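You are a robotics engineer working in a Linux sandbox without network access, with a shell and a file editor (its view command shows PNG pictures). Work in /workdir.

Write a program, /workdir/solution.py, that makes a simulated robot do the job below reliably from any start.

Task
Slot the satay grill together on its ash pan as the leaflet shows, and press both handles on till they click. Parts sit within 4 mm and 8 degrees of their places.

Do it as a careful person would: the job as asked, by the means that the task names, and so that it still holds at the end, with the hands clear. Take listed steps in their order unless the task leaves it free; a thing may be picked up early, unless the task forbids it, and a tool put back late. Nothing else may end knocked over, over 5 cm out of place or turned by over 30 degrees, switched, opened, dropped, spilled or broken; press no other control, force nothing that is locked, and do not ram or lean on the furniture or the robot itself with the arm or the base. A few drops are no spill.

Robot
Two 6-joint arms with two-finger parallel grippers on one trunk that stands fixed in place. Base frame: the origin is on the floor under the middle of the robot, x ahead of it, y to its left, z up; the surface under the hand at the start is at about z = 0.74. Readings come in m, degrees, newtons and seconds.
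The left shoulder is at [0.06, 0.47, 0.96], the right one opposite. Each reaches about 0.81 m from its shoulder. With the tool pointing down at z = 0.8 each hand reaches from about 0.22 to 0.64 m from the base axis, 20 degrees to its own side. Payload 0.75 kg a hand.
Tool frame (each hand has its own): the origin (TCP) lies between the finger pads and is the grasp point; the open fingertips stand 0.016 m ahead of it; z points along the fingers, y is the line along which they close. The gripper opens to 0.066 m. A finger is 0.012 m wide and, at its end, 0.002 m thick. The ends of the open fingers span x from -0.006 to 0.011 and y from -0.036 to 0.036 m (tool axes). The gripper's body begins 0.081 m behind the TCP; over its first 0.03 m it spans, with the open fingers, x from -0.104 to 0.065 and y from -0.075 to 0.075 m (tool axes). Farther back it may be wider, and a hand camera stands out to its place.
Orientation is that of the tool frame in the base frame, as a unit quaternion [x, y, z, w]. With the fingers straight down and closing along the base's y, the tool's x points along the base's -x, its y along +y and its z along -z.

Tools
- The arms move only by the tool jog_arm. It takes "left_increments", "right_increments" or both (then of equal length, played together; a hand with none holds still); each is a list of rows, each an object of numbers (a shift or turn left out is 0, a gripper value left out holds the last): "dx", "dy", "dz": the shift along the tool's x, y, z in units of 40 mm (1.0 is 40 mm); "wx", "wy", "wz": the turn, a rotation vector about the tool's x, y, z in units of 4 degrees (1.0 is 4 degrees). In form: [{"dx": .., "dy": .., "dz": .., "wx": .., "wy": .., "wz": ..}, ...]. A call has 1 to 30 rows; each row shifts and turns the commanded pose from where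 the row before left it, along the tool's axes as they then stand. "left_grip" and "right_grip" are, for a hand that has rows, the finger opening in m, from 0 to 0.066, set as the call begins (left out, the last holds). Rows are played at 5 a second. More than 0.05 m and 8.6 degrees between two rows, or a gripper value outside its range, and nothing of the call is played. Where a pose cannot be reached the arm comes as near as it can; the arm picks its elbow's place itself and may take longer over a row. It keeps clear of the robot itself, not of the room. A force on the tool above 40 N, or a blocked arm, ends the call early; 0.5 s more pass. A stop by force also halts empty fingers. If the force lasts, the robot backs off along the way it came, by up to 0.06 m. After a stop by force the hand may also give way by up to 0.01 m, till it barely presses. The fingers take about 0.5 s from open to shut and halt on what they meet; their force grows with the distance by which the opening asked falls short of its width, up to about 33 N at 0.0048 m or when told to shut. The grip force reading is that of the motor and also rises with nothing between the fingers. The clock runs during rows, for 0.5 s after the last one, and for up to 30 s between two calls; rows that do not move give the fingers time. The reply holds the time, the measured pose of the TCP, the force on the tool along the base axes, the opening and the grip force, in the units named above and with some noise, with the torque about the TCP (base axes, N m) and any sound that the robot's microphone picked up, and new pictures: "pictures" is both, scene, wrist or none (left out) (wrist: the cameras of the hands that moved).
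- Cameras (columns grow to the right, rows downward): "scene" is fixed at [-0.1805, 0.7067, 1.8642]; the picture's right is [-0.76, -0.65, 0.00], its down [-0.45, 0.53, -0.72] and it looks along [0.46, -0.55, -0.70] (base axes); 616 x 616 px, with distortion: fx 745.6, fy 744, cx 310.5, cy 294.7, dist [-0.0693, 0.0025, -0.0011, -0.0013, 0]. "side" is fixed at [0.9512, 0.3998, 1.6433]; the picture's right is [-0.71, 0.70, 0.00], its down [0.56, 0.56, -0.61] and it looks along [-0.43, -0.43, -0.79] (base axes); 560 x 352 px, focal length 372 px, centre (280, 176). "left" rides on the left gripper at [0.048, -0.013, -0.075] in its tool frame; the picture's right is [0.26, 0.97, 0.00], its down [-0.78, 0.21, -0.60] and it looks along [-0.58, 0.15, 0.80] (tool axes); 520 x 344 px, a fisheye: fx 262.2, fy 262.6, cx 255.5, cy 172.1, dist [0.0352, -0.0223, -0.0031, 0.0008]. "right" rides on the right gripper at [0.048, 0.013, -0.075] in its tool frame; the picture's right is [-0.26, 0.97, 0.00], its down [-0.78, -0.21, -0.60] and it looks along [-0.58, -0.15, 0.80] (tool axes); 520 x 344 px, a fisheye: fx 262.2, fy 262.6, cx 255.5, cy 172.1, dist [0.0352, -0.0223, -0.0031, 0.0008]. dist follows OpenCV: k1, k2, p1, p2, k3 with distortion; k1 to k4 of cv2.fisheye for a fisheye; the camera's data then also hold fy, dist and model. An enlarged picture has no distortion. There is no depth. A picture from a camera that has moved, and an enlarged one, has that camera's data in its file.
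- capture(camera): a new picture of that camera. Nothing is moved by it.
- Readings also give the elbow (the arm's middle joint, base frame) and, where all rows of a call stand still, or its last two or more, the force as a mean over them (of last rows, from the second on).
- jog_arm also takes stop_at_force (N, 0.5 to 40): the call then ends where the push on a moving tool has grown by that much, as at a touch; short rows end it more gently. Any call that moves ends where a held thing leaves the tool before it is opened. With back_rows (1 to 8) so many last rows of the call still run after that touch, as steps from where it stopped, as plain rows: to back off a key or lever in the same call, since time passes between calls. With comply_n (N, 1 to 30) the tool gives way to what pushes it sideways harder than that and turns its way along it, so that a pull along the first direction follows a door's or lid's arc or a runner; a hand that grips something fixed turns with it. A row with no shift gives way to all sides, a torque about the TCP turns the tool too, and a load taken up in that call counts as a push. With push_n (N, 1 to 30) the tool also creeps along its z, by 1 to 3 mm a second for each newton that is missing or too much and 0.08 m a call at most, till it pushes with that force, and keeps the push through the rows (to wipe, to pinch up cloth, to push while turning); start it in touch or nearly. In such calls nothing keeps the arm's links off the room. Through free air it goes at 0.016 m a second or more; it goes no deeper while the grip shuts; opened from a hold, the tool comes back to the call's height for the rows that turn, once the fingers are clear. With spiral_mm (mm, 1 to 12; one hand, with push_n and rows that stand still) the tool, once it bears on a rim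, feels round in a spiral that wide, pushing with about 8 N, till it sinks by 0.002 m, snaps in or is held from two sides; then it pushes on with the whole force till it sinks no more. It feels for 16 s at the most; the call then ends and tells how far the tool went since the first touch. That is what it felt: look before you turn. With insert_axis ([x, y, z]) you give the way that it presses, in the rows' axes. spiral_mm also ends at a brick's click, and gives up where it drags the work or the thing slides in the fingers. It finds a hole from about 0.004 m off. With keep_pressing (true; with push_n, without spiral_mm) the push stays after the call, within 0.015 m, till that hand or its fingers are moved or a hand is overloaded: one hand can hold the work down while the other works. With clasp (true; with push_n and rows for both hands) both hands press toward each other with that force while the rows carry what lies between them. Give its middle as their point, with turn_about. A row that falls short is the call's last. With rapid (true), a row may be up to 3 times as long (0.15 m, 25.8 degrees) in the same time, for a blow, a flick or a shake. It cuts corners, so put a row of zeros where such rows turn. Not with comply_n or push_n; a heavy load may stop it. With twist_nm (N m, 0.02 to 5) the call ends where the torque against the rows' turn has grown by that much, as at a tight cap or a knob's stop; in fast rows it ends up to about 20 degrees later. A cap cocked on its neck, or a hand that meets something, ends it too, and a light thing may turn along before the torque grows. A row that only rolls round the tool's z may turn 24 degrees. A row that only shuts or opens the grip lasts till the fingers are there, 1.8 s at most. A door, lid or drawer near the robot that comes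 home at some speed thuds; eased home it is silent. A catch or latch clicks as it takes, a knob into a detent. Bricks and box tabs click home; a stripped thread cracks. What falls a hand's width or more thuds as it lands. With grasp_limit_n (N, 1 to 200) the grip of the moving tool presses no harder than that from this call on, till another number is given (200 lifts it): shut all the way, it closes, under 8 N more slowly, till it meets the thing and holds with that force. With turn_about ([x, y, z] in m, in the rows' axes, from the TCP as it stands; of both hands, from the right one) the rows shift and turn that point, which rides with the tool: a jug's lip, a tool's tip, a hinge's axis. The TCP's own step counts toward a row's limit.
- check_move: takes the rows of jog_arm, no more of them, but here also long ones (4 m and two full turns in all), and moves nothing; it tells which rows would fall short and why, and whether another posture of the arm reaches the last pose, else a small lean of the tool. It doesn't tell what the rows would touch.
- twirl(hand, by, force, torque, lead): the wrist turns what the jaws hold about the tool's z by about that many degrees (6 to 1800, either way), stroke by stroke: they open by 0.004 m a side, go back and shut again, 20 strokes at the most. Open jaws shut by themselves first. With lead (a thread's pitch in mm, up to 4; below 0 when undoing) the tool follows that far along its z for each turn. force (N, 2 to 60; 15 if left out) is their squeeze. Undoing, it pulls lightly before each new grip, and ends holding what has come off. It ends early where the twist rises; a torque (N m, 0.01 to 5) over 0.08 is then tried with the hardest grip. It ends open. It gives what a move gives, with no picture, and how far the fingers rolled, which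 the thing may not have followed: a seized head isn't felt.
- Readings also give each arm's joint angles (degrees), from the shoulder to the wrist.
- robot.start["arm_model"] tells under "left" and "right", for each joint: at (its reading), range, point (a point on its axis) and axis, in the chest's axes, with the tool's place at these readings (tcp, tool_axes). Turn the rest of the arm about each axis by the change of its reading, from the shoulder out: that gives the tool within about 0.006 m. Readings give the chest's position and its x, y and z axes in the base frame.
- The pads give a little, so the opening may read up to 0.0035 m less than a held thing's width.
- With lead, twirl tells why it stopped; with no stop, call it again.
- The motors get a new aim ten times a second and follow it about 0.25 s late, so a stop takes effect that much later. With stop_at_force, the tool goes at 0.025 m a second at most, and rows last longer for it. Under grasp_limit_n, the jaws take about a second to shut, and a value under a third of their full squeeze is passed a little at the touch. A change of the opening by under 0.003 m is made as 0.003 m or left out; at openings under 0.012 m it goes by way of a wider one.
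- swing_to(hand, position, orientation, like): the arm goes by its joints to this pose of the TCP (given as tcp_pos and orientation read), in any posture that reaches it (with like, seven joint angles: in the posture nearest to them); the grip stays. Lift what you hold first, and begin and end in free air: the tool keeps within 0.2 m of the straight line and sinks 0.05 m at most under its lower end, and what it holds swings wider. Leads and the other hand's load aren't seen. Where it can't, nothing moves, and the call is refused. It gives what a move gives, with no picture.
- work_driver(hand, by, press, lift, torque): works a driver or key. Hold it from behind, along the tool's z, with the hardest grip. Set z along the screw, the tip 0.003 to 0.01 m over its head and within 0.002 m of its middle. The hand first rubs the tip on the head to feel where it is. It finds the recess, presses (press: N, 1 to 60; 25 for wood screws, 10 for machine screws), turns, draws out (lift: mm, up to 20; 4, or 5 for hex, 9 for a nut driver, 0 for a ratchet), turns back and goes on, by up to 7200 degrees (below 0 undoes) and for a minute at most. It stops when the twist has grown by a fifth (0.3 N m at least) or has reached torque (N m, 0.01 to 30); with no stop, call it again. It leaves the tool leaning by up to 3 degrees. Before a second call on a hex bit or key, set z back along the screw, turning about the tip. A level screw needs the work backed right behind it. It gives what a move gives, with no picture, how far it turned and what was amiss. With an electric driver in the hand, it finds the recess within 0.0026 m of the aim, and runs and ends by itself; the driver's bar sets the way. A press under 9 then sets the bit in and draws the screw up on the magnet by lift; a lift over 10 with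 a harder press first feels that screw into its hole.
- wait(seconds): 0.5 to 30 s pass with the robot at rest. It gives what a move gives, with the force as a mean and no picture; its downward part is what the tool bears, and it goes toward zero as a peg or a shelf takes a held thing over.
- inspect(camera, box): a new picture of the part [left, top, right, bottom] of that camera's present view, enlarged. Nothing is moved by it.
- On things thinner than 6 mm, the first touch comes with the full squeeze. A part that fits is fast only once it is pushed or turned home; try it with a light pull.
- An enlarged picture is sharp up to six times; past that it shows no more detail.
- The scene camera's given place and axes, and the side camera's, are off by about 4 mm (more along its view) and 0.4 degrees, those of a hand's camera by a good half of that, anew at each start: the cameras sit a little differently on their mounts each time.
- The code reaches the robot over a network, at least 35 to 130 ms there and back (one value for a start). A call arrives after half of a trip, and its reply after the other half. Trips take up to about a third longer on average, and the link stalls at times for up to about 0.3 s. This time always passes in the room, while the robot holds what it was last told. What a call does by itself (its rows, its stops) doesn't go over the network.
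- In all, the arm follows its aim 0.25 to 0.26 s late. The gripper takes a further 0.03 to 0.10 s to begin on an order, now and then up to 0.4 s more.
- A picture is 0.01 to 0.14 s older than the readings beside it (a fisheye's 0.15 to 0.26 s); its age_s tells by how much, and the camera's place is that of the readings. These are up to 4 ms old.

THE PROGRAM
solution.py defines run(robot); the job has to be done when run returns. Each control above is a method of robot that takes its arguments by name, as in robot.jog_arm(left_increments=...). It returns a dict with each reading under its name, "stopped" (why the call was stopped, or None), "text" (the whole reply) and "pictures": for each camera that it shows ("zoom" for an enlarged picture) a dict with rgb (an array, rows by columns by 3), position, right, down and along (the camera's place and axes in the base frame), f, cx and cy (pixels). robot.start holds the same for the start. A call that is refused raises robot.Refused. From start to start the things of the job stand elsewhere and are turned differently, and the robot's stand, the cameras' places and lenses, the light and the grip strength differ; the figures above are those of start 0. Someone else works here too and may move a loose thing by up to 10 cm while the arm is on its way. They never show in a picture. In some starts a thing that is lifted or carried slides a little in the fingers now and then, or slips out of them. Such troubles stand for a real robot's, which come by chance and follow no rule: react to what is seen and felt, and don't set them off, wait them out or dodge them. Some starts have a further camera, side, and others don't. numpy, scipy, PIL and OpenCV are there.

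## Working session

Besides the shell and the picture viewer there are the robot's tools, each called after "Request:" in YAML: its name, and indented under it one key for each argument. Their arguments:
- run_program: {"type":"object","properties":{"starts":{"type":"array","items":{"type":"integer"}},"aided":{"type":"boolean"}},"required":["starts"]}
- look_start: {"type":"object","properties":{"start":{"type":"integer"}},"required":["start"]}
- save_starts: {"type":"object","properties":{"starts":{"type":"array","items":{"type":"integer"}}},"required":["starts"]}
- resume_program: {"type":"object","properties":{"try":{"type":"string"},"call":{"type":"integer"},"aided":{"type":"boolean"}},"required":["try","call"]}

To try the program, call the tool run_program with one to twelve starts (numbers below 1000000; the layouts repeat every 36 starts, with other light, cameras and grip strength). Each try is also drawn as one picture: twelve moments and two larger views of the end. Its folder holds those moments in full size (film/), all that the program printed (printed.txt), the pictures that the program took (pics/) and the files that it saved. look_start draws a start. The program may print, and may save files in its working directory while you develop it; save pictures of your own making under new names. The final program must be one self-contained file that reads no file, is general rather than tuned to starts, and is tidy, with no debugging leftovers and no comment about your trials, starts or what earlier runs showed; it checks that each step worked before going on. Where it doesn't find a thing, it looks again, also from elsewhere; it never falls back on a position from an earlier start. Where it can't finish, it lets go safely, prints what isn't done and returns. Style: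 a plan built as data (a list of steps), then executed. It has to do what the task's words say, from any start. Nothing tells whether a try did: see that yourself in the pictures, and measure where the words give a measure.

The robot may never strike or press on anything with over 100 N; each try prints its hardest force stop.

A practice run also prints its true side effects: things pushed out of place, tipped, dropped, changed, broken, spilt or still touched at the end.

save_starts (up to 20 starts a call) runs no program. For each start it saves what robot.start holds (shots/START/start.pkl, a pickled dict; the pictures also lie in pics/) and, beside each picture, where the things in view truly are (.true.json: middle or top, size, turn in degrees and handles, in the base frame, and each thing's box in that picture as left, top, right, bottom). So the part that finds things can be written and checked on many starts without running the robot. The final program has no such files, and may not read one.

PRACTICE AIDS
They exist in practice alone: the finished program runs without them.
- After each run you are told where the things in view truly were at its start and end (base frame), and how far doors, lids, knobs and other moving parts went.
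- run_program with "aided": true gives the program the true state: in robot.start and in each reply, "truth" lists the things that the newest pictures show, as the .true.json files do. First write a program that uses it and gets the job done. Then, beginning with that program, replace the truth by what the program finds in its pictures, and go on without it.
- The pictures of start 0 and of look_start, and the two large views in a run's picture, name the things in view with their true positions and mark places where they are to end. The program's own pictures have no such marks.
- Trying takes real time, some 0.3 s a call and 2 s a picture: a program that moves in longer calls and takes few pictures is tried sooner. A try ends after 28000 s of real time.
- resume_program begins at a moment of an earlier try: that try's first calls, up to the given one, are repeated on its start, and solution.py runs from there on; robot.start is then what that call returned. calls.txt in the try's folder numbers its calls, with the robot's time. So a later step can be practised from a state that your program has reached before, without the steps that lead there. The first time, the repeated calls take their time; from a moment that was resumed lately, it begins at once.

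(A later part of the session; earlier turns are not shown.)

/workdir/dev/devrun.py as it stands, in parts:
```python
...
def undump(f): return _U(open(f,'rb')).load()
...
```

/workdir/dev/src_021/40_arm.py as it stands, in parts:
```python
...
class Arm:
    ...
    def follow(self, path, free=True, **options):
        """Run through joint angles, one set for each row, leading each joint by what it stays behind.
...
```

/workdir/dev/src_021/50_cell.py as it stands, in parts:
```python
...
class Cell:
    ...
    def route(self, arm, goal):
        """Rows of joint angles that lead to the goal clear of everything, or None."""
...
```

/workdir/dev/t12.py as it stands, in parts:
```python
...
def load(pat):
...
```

```bash
cd /workdir && cat src/20_shapes.py; cat dev/q.sh dev/l.sh dev/s.sh; cat dev/t12.py
```

```text
# ----------------------------------------------------------------------------- shapes

# How each material looks beside the board's top, as log brightness and two log hues:
# on upright faces, on faces that look up, and how far these stray.
MATERIALS = {
    "unknown": ((0.0, -0.25, -0.03), (0.0, -0.25, -0.03), (0.9, 0.3, 0.08)),
    "table": ((-0.6, 0.1, -0.04), (0.0, -0.12, -0.07), (0.2, 0.08, 0.02)),
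    "board": ((-0.6, 0.11, -0.02), (0.0, 0.0, 0.0), (0.25, 0.08, 0.02)),
    "paper": ((0.3, -0.4, -0.04), (0.4, -0.4, -0.04), (0.3, 0.12, 0.03)),
    "wood": ((-0.9, 0.42, -0.03), (-0.6, 0.25, -0.07), (0.3, 0.18, 0.03)),
    "steel": ((-1.1, -0.33, -0.04), (-0.7, -0.48, -0.05), (0.45, 0.13, 0.03)),
    "black": ((-1.5, 0.0, -0.02), (-1.0, -0.32, -0.06), (0.45, 0.2, 0.04)),
    "bright": ((-0.35, 0.0, 0.0), (0.2, -0.4, -0.05), (0.5, 0.13, 0.03)),
    "blue": ((-0.65, -0.62, 0.0), (-0.35, -0.8, -0.01), (0.35, 0.18, 0.04)),
    "robot": ((-1.35, -0.38, -0.05), (-1.35, -0.38, -0.05), (0.4, 0.15, 0.03)),
}
FACES = np.array([[0, 1, 3, 2], [4, 6, 7, 5], [0, 4, 5, 1], [2, 3, 7, 6], [0, 2, 6, 4], [1, 5, 7, 3]])
EDGES = [(i, j, *sorted(set(FACES[i]) & set(FACES[j])))
         for i, j in itertools.combinations(range(6), 2) if i // 2 != j // 2]


class Shape:
    """A solid made of convex six-sided pieces, with points strung along its outer edges."""

    def __init__(self, **pieces):
        self.material = np.array([list(MATERIALS).index(m) for m, ps in pieces.items() for _ in ps])
        self.corners = np.array([p for ps in pieces.values() for p in ps], float) * MM
        quads = self.corners[:, FACES]
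        normal = unit(np.cross(quads[:, :, 2] - quads[:, :, 0], quads[:, :, 3] - quads[:, :, 1]))
        outward = quads.mean(2) - self.corners.mean(1)[:, None]
        self.normal = normal * np.sign((normal * outward).sum(-1))[..., None]
        self.offset = (self.normal * quads.mean(2)).sum(-1)
        self.low, self.high = self.corners.min((0, 1)), self.corners.max((0, 1))
        self.middle = (self.low + self.high) / 2
        self.box = np.array(list(itertools.product(*zip(self.low, self.high))))
        runs = [run for k in range(len(self.corners)) for edge in EDGES for run in self._runs(k, *edge)]
        self.point, self.step, self.sides, self.piece, self.index, self.room = map(np.concatenate, zip(*runs))
        self.edge = np.repeat(np.arange(len(runs)), [len(run[0]) for run in runs])
        self.skin = self.point[(self.index % 5 == 0) | (self.room <= 1)]

    def filling(self, count):
        """So many points strewn through the solid."""
        shares = qmc.Halton(4, scramble=False).random(count + 1)[1:]
        bulk = np.cumsum(np.ptp(self.corners, axis=1).prod(1))
        points = self.corners[np.searchsorted(bulk / bulk[-1], shares[:, 3])].reshape(count, 2, 2, 2, 3).T
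        for share in shares.T[:3]:
            points = points[..., 0, :] * (1 - share) + points[..., 1, :] * share
        return points.T

    def spun(self, T, rotation):
        """The pose T after a rotation about the solid's middle, along its own axes."""
        return T @ pose(self.middle) @ rotation @ pose(-self.middle)

    def _runs(self, k, i, j, a, b):
        """The stretches of one edge of piece k that no neighbouring piece covers."""
        a, b, sides = self.corners[k, a], self.corners[k, b], self.normal[k, [i, j]]
        count = int(np.clip(np.linalg.norm(b - a) / MM, 1, 200)) | 1
        points = a + np.outer(np.arange(count) + 0.5, b - a) / count
        same = self.material == self.material[k]
        free = np.ones(count, bool)
        for n, m in (sides, sides[::-1]):
            probe = points + 0.1 * MM * n - 0.2 * MM * unit(m - n * (m @ n))
            free &= self.outside(probe)[:, same].min(1) > 0
        for start, end in np.flatnonzero(np.diff(np.r_[0, free, 0])).reshape(-1, 2):
            n = end - start
            index = np.arange(n) - n // 2
            yield (points[start:end], np.tile((b - a) / count, (n, 1)), np.tile(sides, (n, 1, 1)),
                   np.full(n, k), index, n / 2 - np.abs(index))

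    def outside(self, points):
        """About how far each point lies outside of each piece."""
        heights = points @ self.normal.transpose(1, 2, 0) - self.offset.T[:, None]
        return heights.max(0)

    def outside_box(self, points):
        return np.maximum(self.low - points, points - self.high).max(-1)

    def cast(self, origin, rays):
        """Distance at which each ray meets the solid (inf if never), and the face it meets."""
        distance, face = np.full(len(rays), np.inf), np.zeros(len(rays), int)
        with np.errstate(divide="ignore", invalid="ignore"):
            a, b = (self.low - origin)[:, None] / rays.T, (self.high - origin)[:, None] / rays.T
            near = np.flatnonzero(np.maximum(np.minimum(a, b).max(0), 0) <= np.maximum(a, b).min(0))
            slope = rays[near].astype("f") @ self.normal.transpose(1, 2, 0).astype("f")
            reach = (self.offset - self.normal @ origin).T[:, None].astype("f") / slope
        entry = np.where(slope < 0, reach, -np.inf)
        first = entry.max(0)
        first[(first > np.where(slope >= 0, reach, np.inf).min(0)) | (first < 0)] = np.inf
        piece, rows = first.argmin(1), np.arange(len(near))
        distance[near], face[near] = first[rows, piece], piece * 6 + entry[:, rows, piece].argmax(0)
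        return distance, face


def block(xs, ys, zs):
    return list(itertools.product(sorted(xs), sorted(ys), sorted(zs)))


def about(middle, width):
    return middle - width / 2, middle + width / 2


def notch(middle, width, edge, floor, flare, flare_depth):
    """Outline of a slot with a flared mouth that is cut from the height edge to the height floor."""
    a, b = about(middle, width)
    throat = edge + np.sign(floor - edge) * flare_depth
    return [(a - flare, edge), (a, throat), (a, floor), (b, floor), (b, throat), (b + flare, edge)]


def sheet(bottom, top):
    """A plate in the x-z plane, between two outlines of (x, z) points."""
    stops = sorted({x for x, _ in bottom + top})
    return [[(x, y, np.interp(x, *zip(*outline))) for x in (a + 1e-6, b - 1e-6)
             for y in about(0, 3) for outline in (bottom, top)] for a, b in zip(stops, stops[1:])]


def loft(*sections):
    """Pieces between four-cornered sections."""
    return [list(a) + list(b) for a, b in zip(sections, sections[1:])]


# Each part has its origin in the middle of its underside and is gripped across its y axis.
SIGNS = (-1, 1)
SLOT_X, CHANNEL_Y, BAR_PITCH = 47.0, 100.0, 36.0
PAN_FLOOR, SLOT_FLOOR, SIDE_SLOT, NOTCH_FLOOR, HANDLE_SLOT = 6.0, 42.0, 26.0, 63.0, 16.0
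CROSS_FOOT = [(-62.5, 2.5), (-60, 0), (60, 0), (62.5, 2.5)]


def cross_plate(height, middle):
    slots = [notch(s * SLOT_X, 4, height, SLOT_FLOOR, 2.5, 2.5) for s in SIGNS]
    return sheet(CROSS_FOOT, [(-62.5, height)] + slots[0] + middle + slots[1] + [(62.5, height)])


SHAPES = {
    "end plate": Shape(black=cross_plate(76, [(-18, 76), (-18, 101), (-16, 104), (16, 104), (18, 101), (18, 76)])),
    "dividing plate": Shape(bright=cross_plate(62, [])),
    "side plate": Shape(blue=sheet(
        [(-116, 0)] + [p for k in (-1, 0, 1) for p in notch(k * CHANNEL_Y, 4, 0, SIDE_SLOT, 2.5, 2.5)] + [(116, 0)],
        [(-116, 68)] + [p for k in range(-2, 3) for p in notch(k * BAR_PITCH, 9, 68, NOTCH_FLOOR, 2.5, 2.5)]
        + [(116, 68)])),
    "grate": Shape(steel=[block(about(0, 94), about(0, 88), (22, 25)), block(about(0, 28), about(0, 4), (25, 47))]
                   + [block(about(0, 94), (s * 41, s * 44), (0, 22)) for s in SIGNS]),
    "bar": Shape(bright=[block(about(0, 124), about(0, 8), (0, 8))]),
    "handle": Shape(wood=[block(about(0, 60), about(0, 22), (0, 24))]),
}
# Turns about its middle that leave a part the same, and those that leave it much alike.
HALF_TURNS, ROLLS = [pose(), turned(Z, 180)], [turned(X, 90 * k) for k in range(4)]
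SAME = {kind: [a @ b for a in HALF_TURNS for b in (ROLLS if kind == "bar" else ROLLS[:1])] for kind in SHAPES}
ALIKE = {"grate": [pose(), turned(Z, 90)], "handle": ROLLS[:2], "bar": ROLLS[:1]}
ALIKE.update({kind: ROLLS[::2] for kind in SHAPES if kind not in ALIKE})
WEIGHTS = {"end plate": 2.3, "dividing plate": 1.7, "side plate": 3.4, "grate": 2.5, "bar": 0.6, "handle": 0.2}
PAN = Shape(steel=[block(about(0, 132), about(0, 244), (0, PAN_FLOOR))]
            + [block((s * 63, s * 66), about(0, 244), (PAN_FLOOR, 16)) for s in SIGNS]
            + [block(about(0, 126), (s * 119, s * 122), (PAN_FLOOR, 16)) for s in SIGNS]
            + [[(x, k * CHANNEL_Y + s * y, z) for x in about(0, 76) for y, top in rib for z in (PAN_FLOOR, top)]
               for k in (-1, 0, 1) for s in SIGNS for rib in (((2, 17), (4, 20)), ((4, 20), (6, 20)))])

# The kitting board, from the middle of its top: the pan's nest and the racks of the plates.
BOARD_TOP, NEST = 0.75, (15, 0)
RACKS = [("end plate", -70, 205, 0), ("dividing plate", -70, 275, 0), ("end plate", -70, 345, 0),
         ("side plate", 52, 290, 90), ("side plate", 112, 290, 90)]
BOARD = Shape(
    board=[block(about(0, 320), about(0, 860), (-10, 0))],
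    wood=[block(about(x, 70), (y + s * 2, y + s * 10), (0, 14)) for _, x, y, yaw in RACKS if not yaw for s in SIGNS]
    + [block((x + s * 4, x + s * 10), about(y + t * 52, 32), (0, 16))
       for _, x, y, yaw in RACKS if yaw for s in SIGNS for t in SIGNS]
    + [block((NEST[0] + s * a, NEST[0] + s * 73), (t * b, t * c), (0, 5))
       for s in SIGNS for t in SIGNS for a, b, c in ((67, 104, 123), (48, 123, 129))])

TABLE = Shape(table=[block((-215, 570), (-610, 900), (-40, -10))])
WALL = Shape(unknown=[block((-600, 570), (-700, -590), (-10, 900))])
# Room that is left to the things at the table's left end, and the leaflet from the middle of its foot.
KEEP_OUT = Shape(unknown=[block((50, 400), (470, 900), (-10, 100))])
LEAFLET = Shape(paper=[block((0, 3), about(0, 420), (0, 300)) @ turn(Y, 30).T])

# The robot: a finger from its tip back, the gripper's body in the tool frame, and the arm's links.
FINGER = [[(-2.4, 0.4, 17), (-2.4, 1.9, 17), (8.45, -0.05, 16.05), (8.45, 2, 16.05)]] + [
    [(x, y, z) for x in xs for y in (inner, 27.5)] for xs, inner, z in
    [((-22.4, 19.8), 5.8, -41.7), ((-24.6, 28.5), 5.5, -47), ((-27.5, 29), 6.5, -58), ((-22, 21.5), 7, -65), ((-21, 21), 7, -82)]]
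FINGERTIP, FINGER_HALF_WIDTH = np.array([3, 0, 16.5]) * MM, 6.0
FINGER_TIPS = {s: Shape(robot=np.array(loft(*FINGER[:2])) * (1, s, 1)) for s in SIGNS}
FINGER_ROOTS = {s: Shape(robot=np.array(loft(*FINGER[1:])) * (1, s, 1)) for s in SIGNS}
PALM = Shape(robot=[block((-22, 22), (-76, 76), (-110, -81)), block((-35, 30), (-28, 28), (-222, -110)),
                    block((22, 68), (-27, 27), (-104, -76)), block((-108, -35), (-42, 42), (-136, -92))])
FOREARM = Shape(robot=[block((-33, 33), (-33, 33), (-30, 320))])
UPPER_ARM = Shape(robot=[block((-25, 25), (-35, 35), (0, 270)), block((-25, 80), (-35, 35), (270, 325))])


#!/bin/bash
# troubles of runs: dev/q.sh 017
for d in /workdir/runs/$1*; do echo "== $(basename $d)"; grep -a 'TROUBLE\|REPLY\|LOST\|Error\|Trouble\|BOARD\|Not in\|grill is\|forget' $d/printed.txt | grep -av "REPLY \['heard: snap'\]" | sed 's/ [0-9]*s\]/]/; s/; the commanded.*//; s/(the readings.*//' | uniq -c | tr -s ' ' | cut -c1-${2:-130}; done
#!/bin/bash
# dev/l.sh run from to [exclude] : log lines between call numbers
grep -a '^\[' /workdir/runs/$1/printed.txt | awk -v a=$2 -v b=$3 '{n=substr($1,2)+0} n>=a&&n<=b' | grep -av "${4:-zzz}" | sed 's/\[(.*trim.*//; s/stopped in row \([0-9]*\).*\] \[/STOP \1 [/; s/stopped in row.*/STOP/; s/ [0-9]*s\]/]/' | tr -s ' ' | cut -c1-${5:-150}
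#!/bin/bash
# summary of runs: dev/s.sh 009
for d in /workdir/runs/$1*; do echo "== $d"; grep -a "${2:-PLACED\|TROUBLE\|REPLY\|LOST\|Error\|Trouble}" $d/printed.txt | sed 's/\[(.*trim.*//' | tr -s ' ' | cut -c1-${3:-150}; done
import sys;sys.path.insert(0,'/workdir/dev')
from lib import *
def jac(arm,q):
    u,l,h=arm.chain(q)
    axes=np.array([-arm.side*Z,u[:3,1],u[:3,1],-arm.side*l[:3,2],l[:3,1],-arm.side*h[:3,2]])
    piv=np.array([arm.shoulder]*2+[l[:3,3]]+[apply(h,-HAND_LENGTH*Z)]*3)
    return np.c_[np.cross(axes,h[:3,3]-piv),axes]
def load(pat):
    rows=[]
    for d in sorted(glob.glob('/workdir/runs/'+pat+'*')):
        L=pickle.load(open(d+'/log.pkl','rb'))
        arms={}
        for h,s in(('left',1),('right',-1)):
            a=Arm.__new__(Arm);a.side=s;a.shoulder=np.add(L[0][2]['chest position'],L[0][2]['arm_model'][h]['point'][1]);arms[h]=a
        for i,(n,k,r) in enumerate(L):
            for h,a in arms.items():
                if h+'_increments' in k:
                    q=np.delete(r[h+'_joint angles'],2);T=a.chain(q)[-1]
                    j=i-1
                    while h+'_joint angles' not in L[j][2]: j-=1
                    q0=np.delete(L[j][2][h+'_joint angles'],2)
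                    w=apply(T,-HAND_LENGTH*Z)-a.shoulder;st=np.linalg.norm(w)
                    tau=jac(a,q)@np.r_[r[h+'_force'],r[h+'_ft_torque']]
                    rows.append(dict(run=os.path.basename(d),i=i,h=h,q=q,dq=q-q0,st=st,F=np.array(r[h+'_force']),Fr=np.dot(r[h+'_force'],w/st),tau=tau,stop=r['stopped'],n=len(k[h+'_increments']),text=r['text']))
    return rows
if __name__=='__main__':
    R=load('017')
    for a in (.3,.4,.5,.54,.56,.57,.575,.58,.585,.59,.595,.6):
        m=[r for r in R if a<r['st']<a+(.005 if a>=.57 else .02) and not r['stop']]
        if m:
            t=np.abs([r['tau'] for r in m]);F=np.array([r['F'] for r in m])
            print(a,len(m),'tau90',np.percentile(t,90,0).round(2),'Fr',np.percentile([r['Fr'] for r in m],[1,10,50,90,99]).round(),'Fz',np.percentile(F[:,2],[5,95]).round(1))
    print([r for r in R if r['stop']][0]['text'])
```

```bash
cd /workdir && dev/q.sh 021 | grep -v 'passed its limit' | head -150
```

```text
== 021_start10
 1 [460] LOST bar
 1 [604] LOST bar
 1 [694] LOST bar
 1 [784] LOST bar
 1 [874] LOST bar
 1 [964] LOST bar
 1 [1054] LOST bar
 1 [1144] LOST bar
 1 [1235] LOST bar
 1 [1325] LOST bar
 1 [1415] LOST bar
 1 [1505] LOST bar
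 1 [1595] LOST bar
 1 [1686] LOST bar
 1 [1776] LOST bar
 1 [1866] LOST bar
 1 [1956] LOST bar
 1 [2046] LOST bar
 1 [2136] LOST bar
 1 [2226] LOST bar
 1 [2316] LOST bar
 1 [2406] LOST bar
 1 [2496] LOST bar
 1 [2587] LOST bar
 1 [2677] LOST bar
 1 Trouble: the outer right bar does not come to sit
 1 Not in place: outer right bar, right handle, left handle
== 021_start11
 1 [282] TROUBLE the far side plate does not go in
 1 [284] TROUBLE the right arm is held up
 1 [285] TROUBLE the right arm is held up
 1 [286] TROUBLE the right arm is held up
 1 [351] TROUBLE the far side plate does not go in
 1 [353] TROUBLE the right arm is held up
 1 Trouble: the right arm is held up
 1 Trouble: the right arm is held up
 1 [358] REPLY ['heard: thud'] [-0.1, 0.4, -6.6]
 1 Not in place: far side plate, near side plate, right grate, left grate, middle bar, inner left bar, outer left bar, inner right
== 021_start12
 1 [111] REPLY ['stopped in row 7 (left hand): the held thing left the tool
 1 [111] TROUBLE the end plate slipped out of the left hand
 1 [123] REPLY ['stopped in row 7 (left hand): the held thing left the tool
 1 [123] TROUBLE the end plate slipped out of the left hand
 1 The grill is together and both handles have clicked.
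== 021_start14
 1 [484] LOST bar
 1 [595] LOST handle
 1 The grill is together and both handles have clicked.
== 021_start17
 1 [81] TROUBLE the end plate has moved
 1 [153] TROUBLE the end plate has slid in the fingers
 1 [377] TROUBLE the far side plate does not go in
 1 [663] TROUBLE the bar has moved
 1 The grill is together and both handles have clicked.
== 021_start3
 1 [300] BOARD AT [-32.85 -1.83 0. -0. 0.01 4.07] [82, 130, 677, 668, 677]
 1 [370] TROUBLE the far side plate does not go in
 1 [373] TROUBLE the left arm is held up
 1 [374] TROUBLE the left arm is held up
 1 [376] TROUBLE the left arm is held up
 1 [378] TROUBLE the left arm is held up
 1 [379] TROUBLE the left arm is held up
 1 Trouble: the left arm is held up
 1 Trouble: the left arm is held up
 1 Not in place: far side plate, near side plate, right grate, left grate, middle bar, inner left bar, outer left bar, inner right
== 021_start4
 1 [120] TROUBLE the end plate has slid in the fingers
 1 [172] TROUBLE the left end plate does not go in
 1 [179] TROUBLE the end plate has slid in the fingers
 1 [305] BOARD AT [-32.8 -1.63 0. 0. 0.01 4.08] [103, 133, 631, 644, 644]
 1 [385] REPLY ['heard: thud', 'stopped in row 5 (right hand): the held thing left the tool
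 1 [385] TROUBLE the grate slipped out of the right hand
 1 [398] TROUBLE the right arm is held up
 1 [539] TROUBLE the left grate does not go in
 1 [563] TROUBLE the grate has slid in the fingers
 1 [566] TROUBLE the left arm is held up
 1 The grill is together and both handles have clicked.
== 021_start5
 1 [400] LOST bar
 1 [555] LOST handle
 1 The grill is together and both handles have clicked.
== 021_start6
 1 [240] BOARD AT [-35.59 -1.81 0. 0.01 0. 4.41] [68, 120, 592, 597, 603]
 1 [362] LOST grate
 1 [392] TROUBLE the grate does not come loose
 1 [404] TROUBLE the grate does not come loose
 1 [416] TROUBLE the grate does not come loose
 1 [430] TROUBLE the grate does not come loose
 1 [442] TROUBLE the grate does not come loose
 1 [442] TROUBLE the grate cannot be brought to its place
 1 Trouble: the grate cannot be brought to its place
 1 Not in place: left grate, middle bar, inner left bar, outer left bar, inner right bar, outer right bar, right handle, left hand
== 021_start9
 1 The grill is together and both handles have clicked.
```

```bash
cd /workdir && dev/l.sh 021_start11 205 290 zzz 170 | head -90
```

```text
[205] travel right 43 err [-0.01 -0.15 0.28 0.09 0.66 0.21]
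[210] see side plate 79 0.93 [-1.02 -0.05 -0.54 -0.01 -0.29 0.05] 
[211] glide right 1 miss 2.23 mm 0.26 deg 
[213] glide right 1 miss 1.24 mm 0.38 deg 
[214] grasp right side plate 2.7 [-0.42 0.02 1.27 0.03 0.21 0.25]
[216] way directly 5.6 r#2 c5.6 lean40 at(-18,58) w3/31 s578 n1
[217] travel right 10 err [-0. 0.83 -1.48 -0.34 0.72 0.33]
[218] aim left 2.787602738302501 14 [-0.19 0. 0.1 ]
[219] travel left 29 err [-0.14 -0.35 0.05 0.37 -0.13 -0.14]
[224] see side plate 146 0.91 [ 0.89 0.16 0.6 0.15 -0.19 -0.04] 
[225] REPLY ['STOP 4 [-11.5, -7.2, 0.5]
[225] line [-2.12 1.68 -5.76 0.68 0.89 -0.04]
[226] REPLY ['STOP 6 [-19.3, -12.6, 0.5]
[226] line [-0.98 0.9 -2.64 0.46 0.58 0.03]
[227] down 53 [ 0.77 -5.22 54.01 -0.26 -0.51 -0.48] [19.3, 10.7, -1.1]
[228] down 40 [ 3.14 -2.8 46. -0.43 -0.61 -0.47] [11.9, 6.4, 0.1]
[229] REPLY ['STOP 17 [-1.8, -0.7, 0.3]
[229] down 40 [ 4.41 -2.45 45.22 -0.6 -0.71 0.1 ] [-1.8, -0.7, 0.3]
[230] down 40 [ 4.19 -4.86 54.24 -1.1 -0.5 0.16] [12.4, 8.0, -3.6]
[236] see side plate 148 0.91 [-1.15 0.15 -0.56 0.13 1.36 0.12] 
[237] REPLY ['STOP 3 [-9.9, -8.4, 1.3]
[237] line [-0.52 -1.72 -0.86 -0.42 0.7 -0.22]
[238] REPLY ['STOP 6 [-17.6, -10.7, -0.2]
[238] line [ 1.52 -1.07 1.64 -0.05 -0.32 -0.14]
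[239] REPLY ['STOP 4 [7.9, 4.1, 0.2]
[239] line [-1.4 2.72 -4.42 0.73 0.43 0.02]
[240] REPLY ['STOP 4 [-4.6, -3.4, 0.3]
[240] line [-0.62 -1.05 1.03 -0.01 0.26 -0.16]
[241] REPLY ['STOP 4 [-12.5, -8.0, -0.6]
[241] line [-1.14 0.72 -1.49 0.12 0.37 0.17]
[242] down 53 [ 3.15 -6.14 63.49 -0.79 -0.81 -0.05] [-1.3, -1.1, 0.2]
[243] REPLY ['STOP 7 [-4.5, -3.0, 0.2]
[243] down 53 [ 2.31 -5.69 61.85 -0.99 -0.96 -0.12] [-4.5, -3.0, 0.2]
[244] REPLY ['STOP 5 [-3.5, -2.0, 0.5]
[244] down 53 [ 1.34 -1.75 53.03 -0.64 -0.57 0.14] [-3.5, -2.0, 0.5]
[245] down 40 [ 4.57 -8.6 59.9 -2.02 -1.4 0.06] [-9.1, -5.9, -0.4]
[246] REPLY ['STOP 17 [-3.0, -1.2, -0.3]
[246] down 40 [ 2.35 -4.45 45.53 -0.91 -0.65 0.01] [-3.0, -1.2, -0.3]
[247] REPLY ['STOP 17 [-8.9, -5.7, 0.5]
[247] down 40 [ 1.93 -4.77 45.42 -0.93 -0.56 -0.51] [-8.9, -5.7, 0.5]
[253] see side plate 144 0.89 [-0.65 -0.26 -0.37 -0.24 0.78 -0.4 ] 
[254] line [ 1.75 -5.72 8.77 -1.08 -1.17 -0.14]
[255] line [ 2.48 0.49 0.58 -0.4 0.03 -0.11]
[256] line [ 0.03 -1.36 3.71 -0.21 -0.13 -0.23]
[257] line [ 0.41 0.23 2.21 -0.22 -0.29 0.29]
[258] down 53 [ 1.15 -3.71 60.75 -0.65 -0.58 0.26] [-0.4, -1.8, -0.4]
[259] down 53 [ 2.46 0.57 54.99 -0.1 -0.11 0.24] [11.0, 8.0, -4.1]
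[260] down 40 [ 1.29 -0.66 47.35 -0.51 -0.25 0.27] [-7.1, -3.6, 0.0]
[261] down 40 [ 1.61 -0.86 45.16 -0.43 -0.18 0.15] [27.5, 17.2, -2.0]
[262] down 40 [ 0.99 -2.45 46.66 -0.8 -0.38 0.37] [26.0, 16.1, -1.9]
[263] REPLY ['STOP 4 [0.7, 0.3, -0.6]
[268] see side plate 140 0.88 [-0.55 -0.18 -0.11 -0.09 0.58 -0.09] 
[269] REPLY ['STOP 4 [-16.0, -9.8, -0.1]
[275] see side plate 138 0.92 [ 0.11 0.19 0.29 0.17 -0.28 0.2 ] 
[276] line [-0.45 -0.46 -2.87 -0.09 -0.15 0.24]
[277] down 53 [ 0.71 -5.4 59.36 -0.72 -0.54 0.28] [3.4, 2.3, 1.2]
[278] REPLY ['STOP 18 [-17.6, -10.0, -0.3]
[278] down 53 [ 0.11 -2.64 54.86 -0.44 -0.53 0.53] [-17.6, -10.0, -0.3]
[279] down 40 [ 3.17 -9.54 59.14 -1.82 -1.38 0.09] [-0.4, -0.1, 1.5]
[280] down 40 [ 3.34 -9.74 56.7 -1.65 -1.33 -0.12] [26.8, 15.7, -1.0]
[281] down 40 [ 3.51 -8.39 54.76 -1.58 -1.41 0.11] [27.5, 16.9, -1.5]
[282] TROUBLE the far side plate does not go in
[283] way directly 5.8 r#2 c5.8 lean42 at(-19,58) w3/31 s577 n1
[284] REPLY ['STOP 2 [1.4, 0.6, -0.1]
[284] TROUBLE the right arm is held up
[284] way directly 5.7 r#2 c5.7 lean42 at(-19,58) w3/31 s577 n1
[285] REPLY ['STOP 3 [-21.4, -13.0, -0.2]
[285] TROUBLE the right arm is held up
[285] way directly 5.7 r#2 c5.7 lean42 at(-19,58) w3/31 s577 n1
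[286] REPLY ['STOP 2 [-11.8, -6.7, 0.5]
[286] TROUBLE the right arm is held up
[287] REPLY ['STOP 4 [-9.1, -6.1, 0.2]
[287] way directly 5.7 r#2 c5.7 lean42 at(-19,58) w3/31 s577 n1
[288] travel right 1 err [ 0.1 0.48 -0.34 -0.04 0.23 0.11]
[289] aim left 1.7305324908648934 1 [-0.18 -0.01 0.11]
```

```bash
cd /workdir && cat > dev/t18.py <<'E'
import sys;sys.path.insert(0,'/workdir/dev')
from t12 import *
R=load(sys.argv[1]);a,b=int(sys.argv[2]),int(sys.argv[3])
np.set_printoptions(precision=1,suppress=True,linewidth=200)
for r in R:
    if a<=r['i']<=b: print(r['i'],r['h'][0],r['n'],'st %.3f'%r['st'],'q',r['q'][1:3],'dq',r['dq'][[0,1,2,4]],'tau',r['tau'][[0,1,2,4]],'F',r['F'].round(),'Fr %.0f'%r['Fr'],(r['stop'] or '')[11:18])
E
python3 dev/t18.py 021_start11 215 262
```

```text
215 l 3 st 0.518 q [24.9 73.8] dq [ 0.   0.  -0.1  0.1] tau [0.7 1.1 2.  0.9] F [-5.  3. -3.] Fr -7 
216 l 10 st 0.523 q [20.2 71.9] dq [-4.5 -4.7 -1.9  8. ] tau [-0.2  2.6  1.  -0.8] F [ 2. -2. -5.] Fr 0 
217 r 11 st 0.586 q [55.1 40.3] dq [-16.9  33.4 -39.6  17.4] tau [-0.3 -0.9 -0.8 -0.2] F [2. 1. 2.] Fr 3 
218 r 1 st 0.587 q [55.  39.6] dq [ 0.1 -0.1 -0.7  0.4] tau [1.8 0.6 3.1 3.1] F [-16. -10.   0.] Fr -19 
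219 l 30 st 0.474 q [43.2 88.3] dq [ 28.7  23.2  16.6 -23.5] tau [-0.1 -2.  -1.4  0.7] F [ 0. -1.  3.] Fr 0 
220 l 2 st 0.474 q [43.2 88.3] dq [0. 0. 0. 0.] tau [-0.5  0.9  0.4 -0.2] F [ 1. -0. -2.] Fr 1 
225 r 8 st 0.583 q [55.3 42.6] dq [ 0.   0.2  3.4 -2. ] tau [1.2 0.6 2.4 2.2] F [-12.  -7.   0.] Fr -13 row 4 (
226 r 10 st 0.584 q [55.2 42.3] dq [ 0.  -0.1 -0.3  0.1] tau [1.8 1.1 4.1 3.8] F [-19. -13.   0.] Fr -23 row 6 (
227 r 6 st 0.580 q [55.1 44.6] dq [-0.2 -0.1  2.3 -2.9] tau [-2.7 -0.8 -3.8 -3.6] F [19. 11. -1.] Fr 22 
228 r 7 st 0.578 q [55.3 46.1] dq [ 0.3  0.2  1.5 -1.6] tau [-1.8 -1.  -2.6 -2.1] F [12.  6.  0.] Fr 13 
229 r 27 st 0.579 q [55.6 45.5] dq [ 0.1  0.3 -0.6  0.3] tau [ 0.4 -0.2  0.2  0.2] F [-2. -1.  0.] Fr -2 row 17 
230 r 27 st 0.581 q [55.3 44.4] dq [ 0.  -0.3 -1.1  0.9] tau [-1.3  1.1 -1.7 -2.4] F [12.  8. -4.] Fr 14 
231 r 6 st 0.583 q [55.1 43. ] dq [ 0.2 -0.2 -1.4  0.9] tau [-1.7  3.3 -1.8 -4. ] F [19. 14. -8.] Fr 22 
232 r 1 st 0.583 q [55.  42.9] dq [ 0.  -0.1 -0.1  0.1] tau [-1.3 -0.  -2.3 -2.5] F [12.  8. -2.] Fr 15 
237 r 8 st 0.583 q [54.9 42.8] dq [-0.2 -0.1 -0.1  0.5] tau [0.2 0.3 2.2 2.4] F [-10.  -8.   1.] Fr -13 row 3 (
238 r 9 st 0.583 q [54.9 42.9] dq [-0.2  0.   0.1  0.1] tau [2.  1.3 3.8 3.4] F [-18. -11.  -0.] Fr -20 row 6 (
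239 r 8 st 0.582 q [54.9 43.6] dq [0.  0.  0.7 0.3] tau [-1.2 -0.5 -1.5 -1.3] F [8. 4. 0.] Fr 9 row 4 (
240 r 10 st 0.583 q [54.8 42.8] dq [ 0.  -0.1 -0.8  0. ] tau [0.1 0.1 0.9 0.9] F [-5. -3.  0.] Fr -6 row 4 (
241 r 8 st 0.582 q [54.8 43.3] dq [0.  0.  0.5 0. ] tau [1.2 1.2 2.9 2.4] F [-12.  -8.  -1.] Fr -15 row 4 (
242 r 6 st 0.582 q [54.9 43.7] dq [ 0.   0.1  0.4 -1.6] tau [0.2 0.3 0.6 0.7] F [-1. -1.  0.] Fr -2 
243 r 27 st 0.580 q [54.4 45.1] dq [-0.1 -0.5  1.4 -0.9] tau [0.2 0.1 0.9 0.7] F [-4. -3.  0.] Fr -5 row 7 (
244 r 27 st 0.577 q [54.5 46.5] dq [ 0.1  0.1  1.4 -0.7] tau [ 0.4 -0.1  0.5  0.5] F [-4. -2.  0.] Fr -4 row 5 (
245 r 6 st 0.579 q [54.7 45.2] dq [ 0.   0.2 -1.3 -0.4] tau [1.1 1.4 2.7 2.2] F [-9. -6. -0.] Fr -11 
246 r 27 st 0.578 q [55.6 45.9] dq [ 0.   0.9  0.7 -0.2] tau [0.6 0.3 0.6 0.4] F [-3. -1. -0.] Fr -3 row 17 
247 r 27 st 0.577 q [55.2 46.5] dq [ 0.1 -0.4  0.6 -0.6] tau [0.8 0.5 1.9 1.6] F [-9. -6.  0.] Fr -10 row 17 
248 r 7 st 0.580 q [55.1 44.9] dq [ 0.1 -0.1 -1.6  1.1] tau [-2.9  2.6 -3.2 -4.9] F [25. 16. -8.] Fr 28 
249 r 1 st 0.580 q [55.  45.1] dq [-0.1 -0.1  0.2 -0.5] tau [-3.3 -1.4 -5.6 -5.1] F [27. 16. -1.] Fr 31 
254 r 10 st 0.583 q [54.7 42.8] dq [-0.6 -0.3 -2.3  3.1] tau [-0.8 -0.1 -1.6 -1.5] F [ 9.  6. -0.] Fr 11 
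255 r 7 st 0.582 q [54.8 43.6] dq [ 0.6  0.1  0.8 -0.2] tau [-0.9 -0.6 -2.1 -1.8] F [10.  7.  0.] Fr 12 
256 r 8 st 0.582 q [54.7 43.2] dq [-0.4 -0.1 -0.4  0.6] tau [0.4 0.5 0.5 0.4] F [-1. -0. -0.] Fr -1 
257 r 6 st 0.582 q [54.7 43.5] dq [0.  0.  0.3 0. ] tau [-0.6 -0.1 -1.5 -1.4] F [ 8.  6. -0.] Fr 10 
258 r 7 st 0.580 q [54.8 44.7] dq [ 0.   0.1  1.2 -1.4] tau [-0.5  0.7  0.7  0.6] F [-0. -2. -0.] Fr -1 
259 r 27 st 0.579 q [55.  45.3] dq [ 0.4  0.2  0.6 -0.3] tau [-1.   1.3 -1.5 -2.5] F [11.  8. -4.] Fr 13 
260 r 8 st 0.578 q [55.3 46.3] dq [-0.2  0.3  1.  -1.2] tau [1.5 1.  2.  1.8] F [-7. -4.  0.] Fr -8 
261 r 27 st 0.578 q [55.6 46.1] dq [ 0.   0.3 -0.2 -0.1] tau [-3.3 -1.5 -5.9 -5.5] F [28. 17. -2.] Fr 32 
262 r 27 st 0.578 q [55.5 46. ] dq [-0.1 -0.1 -0.1  0. ] tau [-3.  -1.2 -5.4 -5. ] F [26. 16. -2.] Fr 30 
```

```bash
cd /workdir
cat > dev/t19.py <<'E'
import sys;sys.path.insert(0,'/workdir/dev')
from t12 import *
np.set_printoptions(precision=2,suppress=True,linewidth=200)
for d in sorted(glob.glob('/workdir/runs/'+sys.argv[1]+'*')):
    R=load(os.path.basename(d)+'/../'+os.path.basename(d)) if 0 else [r for r in load(os.path.basename(d)) if r['run']==os.path.basename(d)]
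    f=max(glob.glob(d+'/state_*.pkl'),key=lambda s:int(re.findall(r'(\d+)\.pkl',s)[0]))
    F=undump(f)
    for arm in F.cell.arms:
        m=[r for r in R if r['h']==arm.name and r['st']>.53]
        L=lambda r:.303*np.sin((r['q'][2]-11.2)/2*DEG)
        t=np.array([r['Fr']*L(r) for r in m if not r['stop']])
        st=sorted(round(r['st'],3) for r in R if r['h']==arm.name and r['stop'] and 'limit' in r['stop'])
        print(os.path.basename(d),arm.name[0],'fric',arm.servo.state[[7,8,28]],'tau',np.percentile(t,[0,5,95,100]),'maxst %.3f'%max(r['st'] for r in m),len(st),st[:3])
E
python3 dev/t19.py 021
```

```text
021_start10 l fric [1.03 0.41 0.11] tau [-2.82 -2.7   1.45  3.06] maxst 0.579 0 []
021_start10 r fric [0.91 0.37 0.1 ] tau [-2.79 -2.6   2.81  3.34] maxst 0.585 0 []
021_start11 l fric [1.06 0.34 0.1 ] tau [-2.73 -2.43  1.25  1.58] maxst 0.575 0 []
021_start11 r fric [1.08 0.32 0.11] tau [-2.47 -1.28  2.77  3.03] maxst 0.589 36 [0.573, 0.573, 0.575]
021_start12 l fric [1.04 0.29 0.1 ] tau [-2.72 -1.93  1.91  2.54] maxst 0.585 0 []
021_start12 r fric [1.07 0.27 0.1 ] tau [-2.33 -2.1   1.21  3.09] maxst 0.588 0 []
021_start14 l fric [1.06 0.33 0.11] tau [-2.78 -2.59  1.92  2.9 ] maxst 0.586 0 []
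021_start14 r fric [1.03 0.31 0.11] tau [-2.79 -2.46  1.2   3.27] maxst 0.585 0 []
021_start17 l fric [1.08 0.26 0.1 ] tau [-2.32 -2.17  1.55  2.51] maxst 0.587 0 []
021_start17 r fric [0.97 0.27 0.1 ] tau [-2.65 -2.14  2.67  3.1 ] maxst 0.590 0 []
021_start3 l fric [1.03 0.34 0.09] tau [-2.79 -2.43  2.03  2.95] maxst 0.593 26 [0.582, 0.584, 0.584]
021_start3 r fric [0.99 0.32 0.1 ] tau [-2.48 -2.28  0.52  1.2 ] maxst 0.561 0 []
021_start4 l fric [0.98 0.24 0.09] tau [-2.42 -1.82  2.5   2.79] maxst 0.600 1 [0.591]
021_start4 r fric [1.05 0.33 0.11] tau [-2.77 -2.24  1.96  3.22] maxst 0.583 1 [0.577]
021_start5 l fric [0.88 0.28 0.05] tau [-2.81 -2.19  1.94  3.1 ] maxst 0.577 0 []
021_start5 r fric [0.99 0.28 0.09] tau [-2.28 -2.03  1.7   3.16] maxst 0.585 0 []
021_start6 l fric [1.06 0.39 0.09] tau [-2.72 -2.43  2.5   3.1 ] maxst 0.588 0 []
021_start6 r fric [1.17 0.33 0.11] tau [-2.79 -2.41  2.01  3.17] maxst 0.593 6 [0.581, 0.583, 0.584]
021_start9 l fric [1.01 0.33 0.1 ] tau [-2.78 -2.34  2.01  2.83] maxst 0.576 0 []
021_start9 r fric [0.97 0.27 0.09] tau [-2.43 -2.04  1.85  3.03] maxst 0.584 0 []
```

```bash
cd /workdir
python3 - <<'E'
import pickle
L=pickle.load(open('runs/021_start11/log.pkl','rb'))
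for i in (225,229,284): print(i,L[i][2]['text'][:900],'\n')
from collections import Counter
import glob,re
c=Counter()
for d in glob.glob('runs/021*'):
    for n,k,r in pickle.load(open(d+'/log.pkl','rb')):
        if r.get('stopped'): c[re.sub(r'[-\d.]+','#',r['stopped'])]+=1
for k,v in c.items(): print(v,k)
E
```

```text
225 t: 322.4
left_tcp_pos: [0.4817, 0.0065, 0.9094]
left_orientation: [0.632, -0.42, 0.616, -0.211]
left_force: [-0.1, 0.2, 0.1]
left_ft_torque: [0.0, 0.35, -0.13]
left_width: 0.0659
left_finger_force: 0.1
left_joint angles: [60.8, 43.2, 0.0, 88.3, -115.6, 52.1, -95.7]
left_elbow: [0.1809, 0.2529, 1.1378]
right_tcp_pos: [0.5649, -0.0387, 0.8803]
right_orientation: [0.66, 0.683, 0.259, -0.178]
right_force: [-11.5, -7.2, 0.5]
right_ft_torque: [0.18, -0.1, -0.13]
right_width: 0.0027
right_finger_force: 24.3
right_joint angles: [32.9, 55.3, 0.0, 42.6, 30.9, 59.4, 110.3]
right_elbow: [0.296, -0.3178, 1.082]
right joints allow a turn about the tool's z of: [60.0, -280.0]
chest position: [0.0002, 0.0, 0.96]
chest axes: [[1.0, 0.0, -0.0001], [0.0, 1.0, 0.0], [0.0001, 0.0, 1.0]]
stops so far: 1, the hardest at 40 N
stopped in row 4 (right hand): the force on the tool passed its limit at 40 N (the rea 

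229 t: 331.7
left_tcp_pos: [0.4819, 0.0064, 0.9098]
left_orientation: [0.631, -0.42, 0.616, -0.213]
left_force: [-1.0, -0.2, -0.2]
left_ft_torque: [0.0, 0.02, -0.09]
left_width: 0.0659
left_finger_force: 0.1
left_joint angles: [60.8, 43.2, 0.0, 88.2, -115.5, 52.2, -95.9]
left_elbow: [0.1809, 0.2529, 1.1378]
right_tcp_pos: [0.5644, -0.0343, 0.8655]
right_orientation: [0.651, 0.684, 0.274, -0.18]
right_force: [-1.8, -0.7, 0.3]
right_ft_torque: [0.11, -0.09, -0.08]
right_width: 0.0027
right_finger_force: 24.1
right_joint angles: [33.1, 55.6, 0.0, 45.5, 33.3, 55.3, 106.7]
right_elbow: [0.2962, -0.3171, 1.08]
right joints allow a turn about the tool's z of: [60.0, -280.0]
chest position: [0.0001, 0.0, 0.96]
chest axes: [[1.0, 0.0, 0.0], [0.0, 1.0, 0.0], [0.0, 0.0, 1.0]]
stops so far: 3, the hardest at 40 N
stopped in row 17 (right hand): the force on the tool passed its limit at 40 N (the reading 

284 t: 431.3
left_tcp_pos: [0.4821, 0.0064, 0.9098]
left_orientation: [0.631, -0.42, 0.616, -0.213]
left_force: [-0.1, 0.3, -0.8]
left_ft_torque: [-0.01, 0.0, 0.01]
left_width: 0.0659
left_finger_force: 0.0
left_joint angles: [60.8, 43.2, 0.0, 88.2, -115.4, 52.2, -96.0]
left_elbow: [0.1809, 0.2529, 1.1378]
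right_tcp_pos: [0.5732, -0.027, 0.9157]
right_orientation: [0.644, 0.676, 0.303, -0.191]
right_force: [1.4, 0.6, -0.1]
right_ft_torque: [-0.18, 0.18, 0.12]
right_width: 0.0027
right_finger_force: 23.8
right_joint angles: [32.6, 54.6, 0.0, 39.4, 34.2, 59.0, 108.9]
right_elbow: [0.2953, -0.3189, 1.0851]
right joints allow a turn about the tool's z of: [60.0, -280.0]
chest position: [0.0001, 0.0, 0.96]
chest axes: [[1.0, 0.0, 0.0], [0.0, 1.0, 0.0], [0.0, 0.0, 1.0]]
stops so far: 16, the hardest at 40 N
stopped in row 2 (right hand): the force on the tool passed its limit at 40 N (the readings 

43 stopped in row # (right hand): the force on the tool passed its limit at # N (the readings are from after the stop); the commanded pose is now the measured one
2 stopped in row # (left hand): the held thing left the tool; the commanded pose is now the measured one
27 stopped in row # (left hand): the force on the tool passed its limit at # N (the readings are from after the stop); the commanded pose is now the measured one
1 stopped in row # (right hand): the held thing left the tool; the commanded pose is now the measured one
```

```bash
cd /workdir && cat dev/t17.py dev/devrun.py dev/stub.py dev/e8.py
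```

```text
import sys;sys.path.insert(0,'/workdir/dev')
import lib
from lib import *
os.chdir('/workdir/v')
for n0,n in((589,592),(642,645)):
    r=Rec(Replay('017_start17',n));f=undump(f'/workdir/runs/017_start17/state_{n0}.pkl');patch(f);c=f.cell;p=f.stock.loose('bar')[0];a=c.arms[1]
    for x in c.arms: x.trim=None;x.read(r.start);x.still=True
    v=c.look([a],apply(p.pose,p.shape.middle),.095);P0=p.local
    for name,T in (('as is',P0),('unrolled',inverse(c.board.pose)@unrolled(p)),('truth',pose((.064,-.451,-.01),turn(Z,-8)))):
        p.local=T;ok=name!='as is' and settle(p,c.things())
        c.measure(v,[a],{p:level_doubt(p.pose,2,2,.4,.6)});s=fit(v,c.bodies(),[p],[p])
        print(name,ok,round(s),round(p.seen),round(p.match,2),apply(p.local,p.shape.middle)/MM,p.local[:3,0],[round(x.match,2) for x in v])
# dev wrapper: exec'd after lib; logging + recording
_t0=time.time();_R=[None]
def log(*a):
    r=_R[0];print(f'[{len(r.log)-1 if r else 0} {time.time()-_t0:.0f}s]',*a,flush=True)
class Rec:
    def __init__(s,robot):
        s.r=robot;s.log=[('start',{},s.strip(robot.start))];s.start=robot.start;s.Refused=robot.Refused;_R[0]=s
    def strip(s,r):
        d=dict(r);d['pictures']={k:{a:b for a,b in v.items() if a!='rgb'} for k,v in r.get('pictures',{}).items()};return d
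    def __getattr__(s,n):
        if n.startswith('__'): raise AttributeError(n)
        f=getattr(s.r,n)
        def g(**k):
            t=time.time();r=f(**k);d=s.strip(r);d['wall']=time.time()-t;s.log.append((n,k,d));return r
        return g
    def save(s): pickle.dump(s.log,open('log.pkl','wb'))
def snap(name,views,bodies,wanted=None):
    if _R[0] is None: return
    ims=[overlay(v,bodies,1.25,wanted) for v in views];mont(ims,f'o{len(_R[0].log)-1:04d}_{name}.jpg'.replace(' ','_'),len(ims),650,0.75)
def wrap(main):
    def run(robot):
        import traceback
        r=Rec(robot)
        try: main(r)
        except Exception: traceback.print_exc(file=sys.stdout)
        r.save();print('\n'*3000)
    return run
class _P(pickle.Pickler):
    def persistent_id(s,o):
        if isinstance(o,Rec): return ('robot',)
        if isinstance(o,Shape): return ('shape',_shapes().index(o))
        if isinstance(o,np.ndarray) and o.ndim==3 and o.dtype==np.float32 and o.shape[2]==3 and o.shape[0]>300: return ('img',cv2.imencode('.png',o.astype(np.uint8))[1].tobytes())
class _U(pickle.Unpickler):
    def persistent_load(s,p):
        return _R[0] if p[0]=='robot' else _shapes()[p[1]] if p[0]=='shape' else cv2.imdecode(np.frombuffer(p[1],np.uint8),1).astype('f')
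def _shapes(): return [*SHAPES.values(),PAN,BOARD,TABLE,KEEP_OUT,*FINGER_TIPS.values(),*FINGER_ROOTS.values(),PALM,FOREARM,UPPER_ARM,LEAFLET,WALL]
def dump(o,f):
    if _R[0] is None: return
    with open(f,'wb') as h:_P(h).dump(o)
def undump(f): return _U(open(f,'rb')).load()
def describe(entries):
    o=[]
    for t,r,c in entries:
        if isinstance(t,InHand): continue
        h=t.hold(r,c);T=h.where@h.grip;g=h.grip@pose(FINGERTIP*X)
        o.append(f"{h.arm.name[0]}#{r} c{t.costs[r,c]:.1f} lean{np.degrees(np.arccos(-T[2,2])):.0f} at({g[0,3]/MM:.0f},{g[2,3]/MM:.0f}) w{h.width/MM:.0f}/{h.opening/MM:.0f} s{h.arm.stretch(T)/MM:.0f} n{len(getattr(t,'openings',None) or t.found)}")
    return ' | '.join(o)
def job(robot,upto=99,state=None):
    if state:
        f=undump(state);n=int(state.split('_')[-1][:-4]);robot.log+=[robot.log[0]]*n;patch(f)
    else:
        f=Fitter(robot);f.prepare()
    for s in PLAN[:upto]:
        if s.name not in f.fitted: f.carry_out(s)
    dump(f,f'state_{len(robot.log)-1}.pkl');f.cell.withdraw();return f
class Replay:
    """feeds the logged replies of a run, from call n on"""
    Refused=KeyError
    def __init__(s,run,n=0):
        s.L=pickle.load(open(f'/workdir/runs/{run}/log.pkl','rb'));s.n=n;s.run=run
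        F={c:iter(sorted(glob.glob(f'/workdir/runs/{run}/pics/*_{c}.png'),key=lambda f:-int(os.path.basename(f).split('_')[0]))) for c in('left','right','scene','side','zoom')}
        for nm,k,d in s.L[::-1]:
            for c,p in d['pictures'].items():
                if 'file' not in p: p['file']=next(F[c],None)
        s.start=s.get(n)
    def get(s,n):
        d=dict(s.L[n][2]);d['pictures']={c:dict(p,rgb=cv2.imread(p['file'])[:,:,::-1].copy()) for c,p in d['pictures'].items() if p['file']};return d
    def __getattr__(s,nm):
        if nm.startswith('__'): raise AttributeError(nm)
        def g(**k):
            s.n+=1
            if s.n>=len(s.L) or s.L[s.n][0]!=nm: raise SystemExit(f'replay ends at {s.n}')
            return s.get(s.n)
        return g
def log_reply(a):
    x=[l[:260] for l in a.reply['text'].split('\n') if l and not l.startswith(('left','right','chest','t:','stops so far'))]
    if x: log('REPLY',x,a.reply[a.name+'_force'])
def patch(f):
    c=f.cell;f.__dict__.setdefault('clicked',set());f.__dict__.setdefault('draws',0);c.board.kind='kitting board'
    if not hasattr(c,'table'):
        c.table=c.furniture[0];c.table.attach(None)
        for t in c.furniture[1:]+[c.leaflet]: t.attach(c.table)
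    for a in c.arms: a.__dict__.setdefault('heard_click',False)
    if not hasattr(c,'furniture'): c.furniture=[Frame(pose(),c.board,s,traced=False) for s in (TABLE,WALL,KEEP_OUT)];f.origin=None
import sys;sys.path.insert(0,'/workdir/dev')
import lib
run=lib.wrap(lib.run)
import sys;sys.path.insert(0,'/workdir/dev')
import lib
from lib import *
def main(r):
    f=job(r,3,'/workdir/runs/017_start4/state_208.pkl');f.draw_board();f.return_board();f.swing_board(-.04,False);f.swing_board(.04,False);f.return_board();f.cell.withdraw()
run=wrap(main)
```

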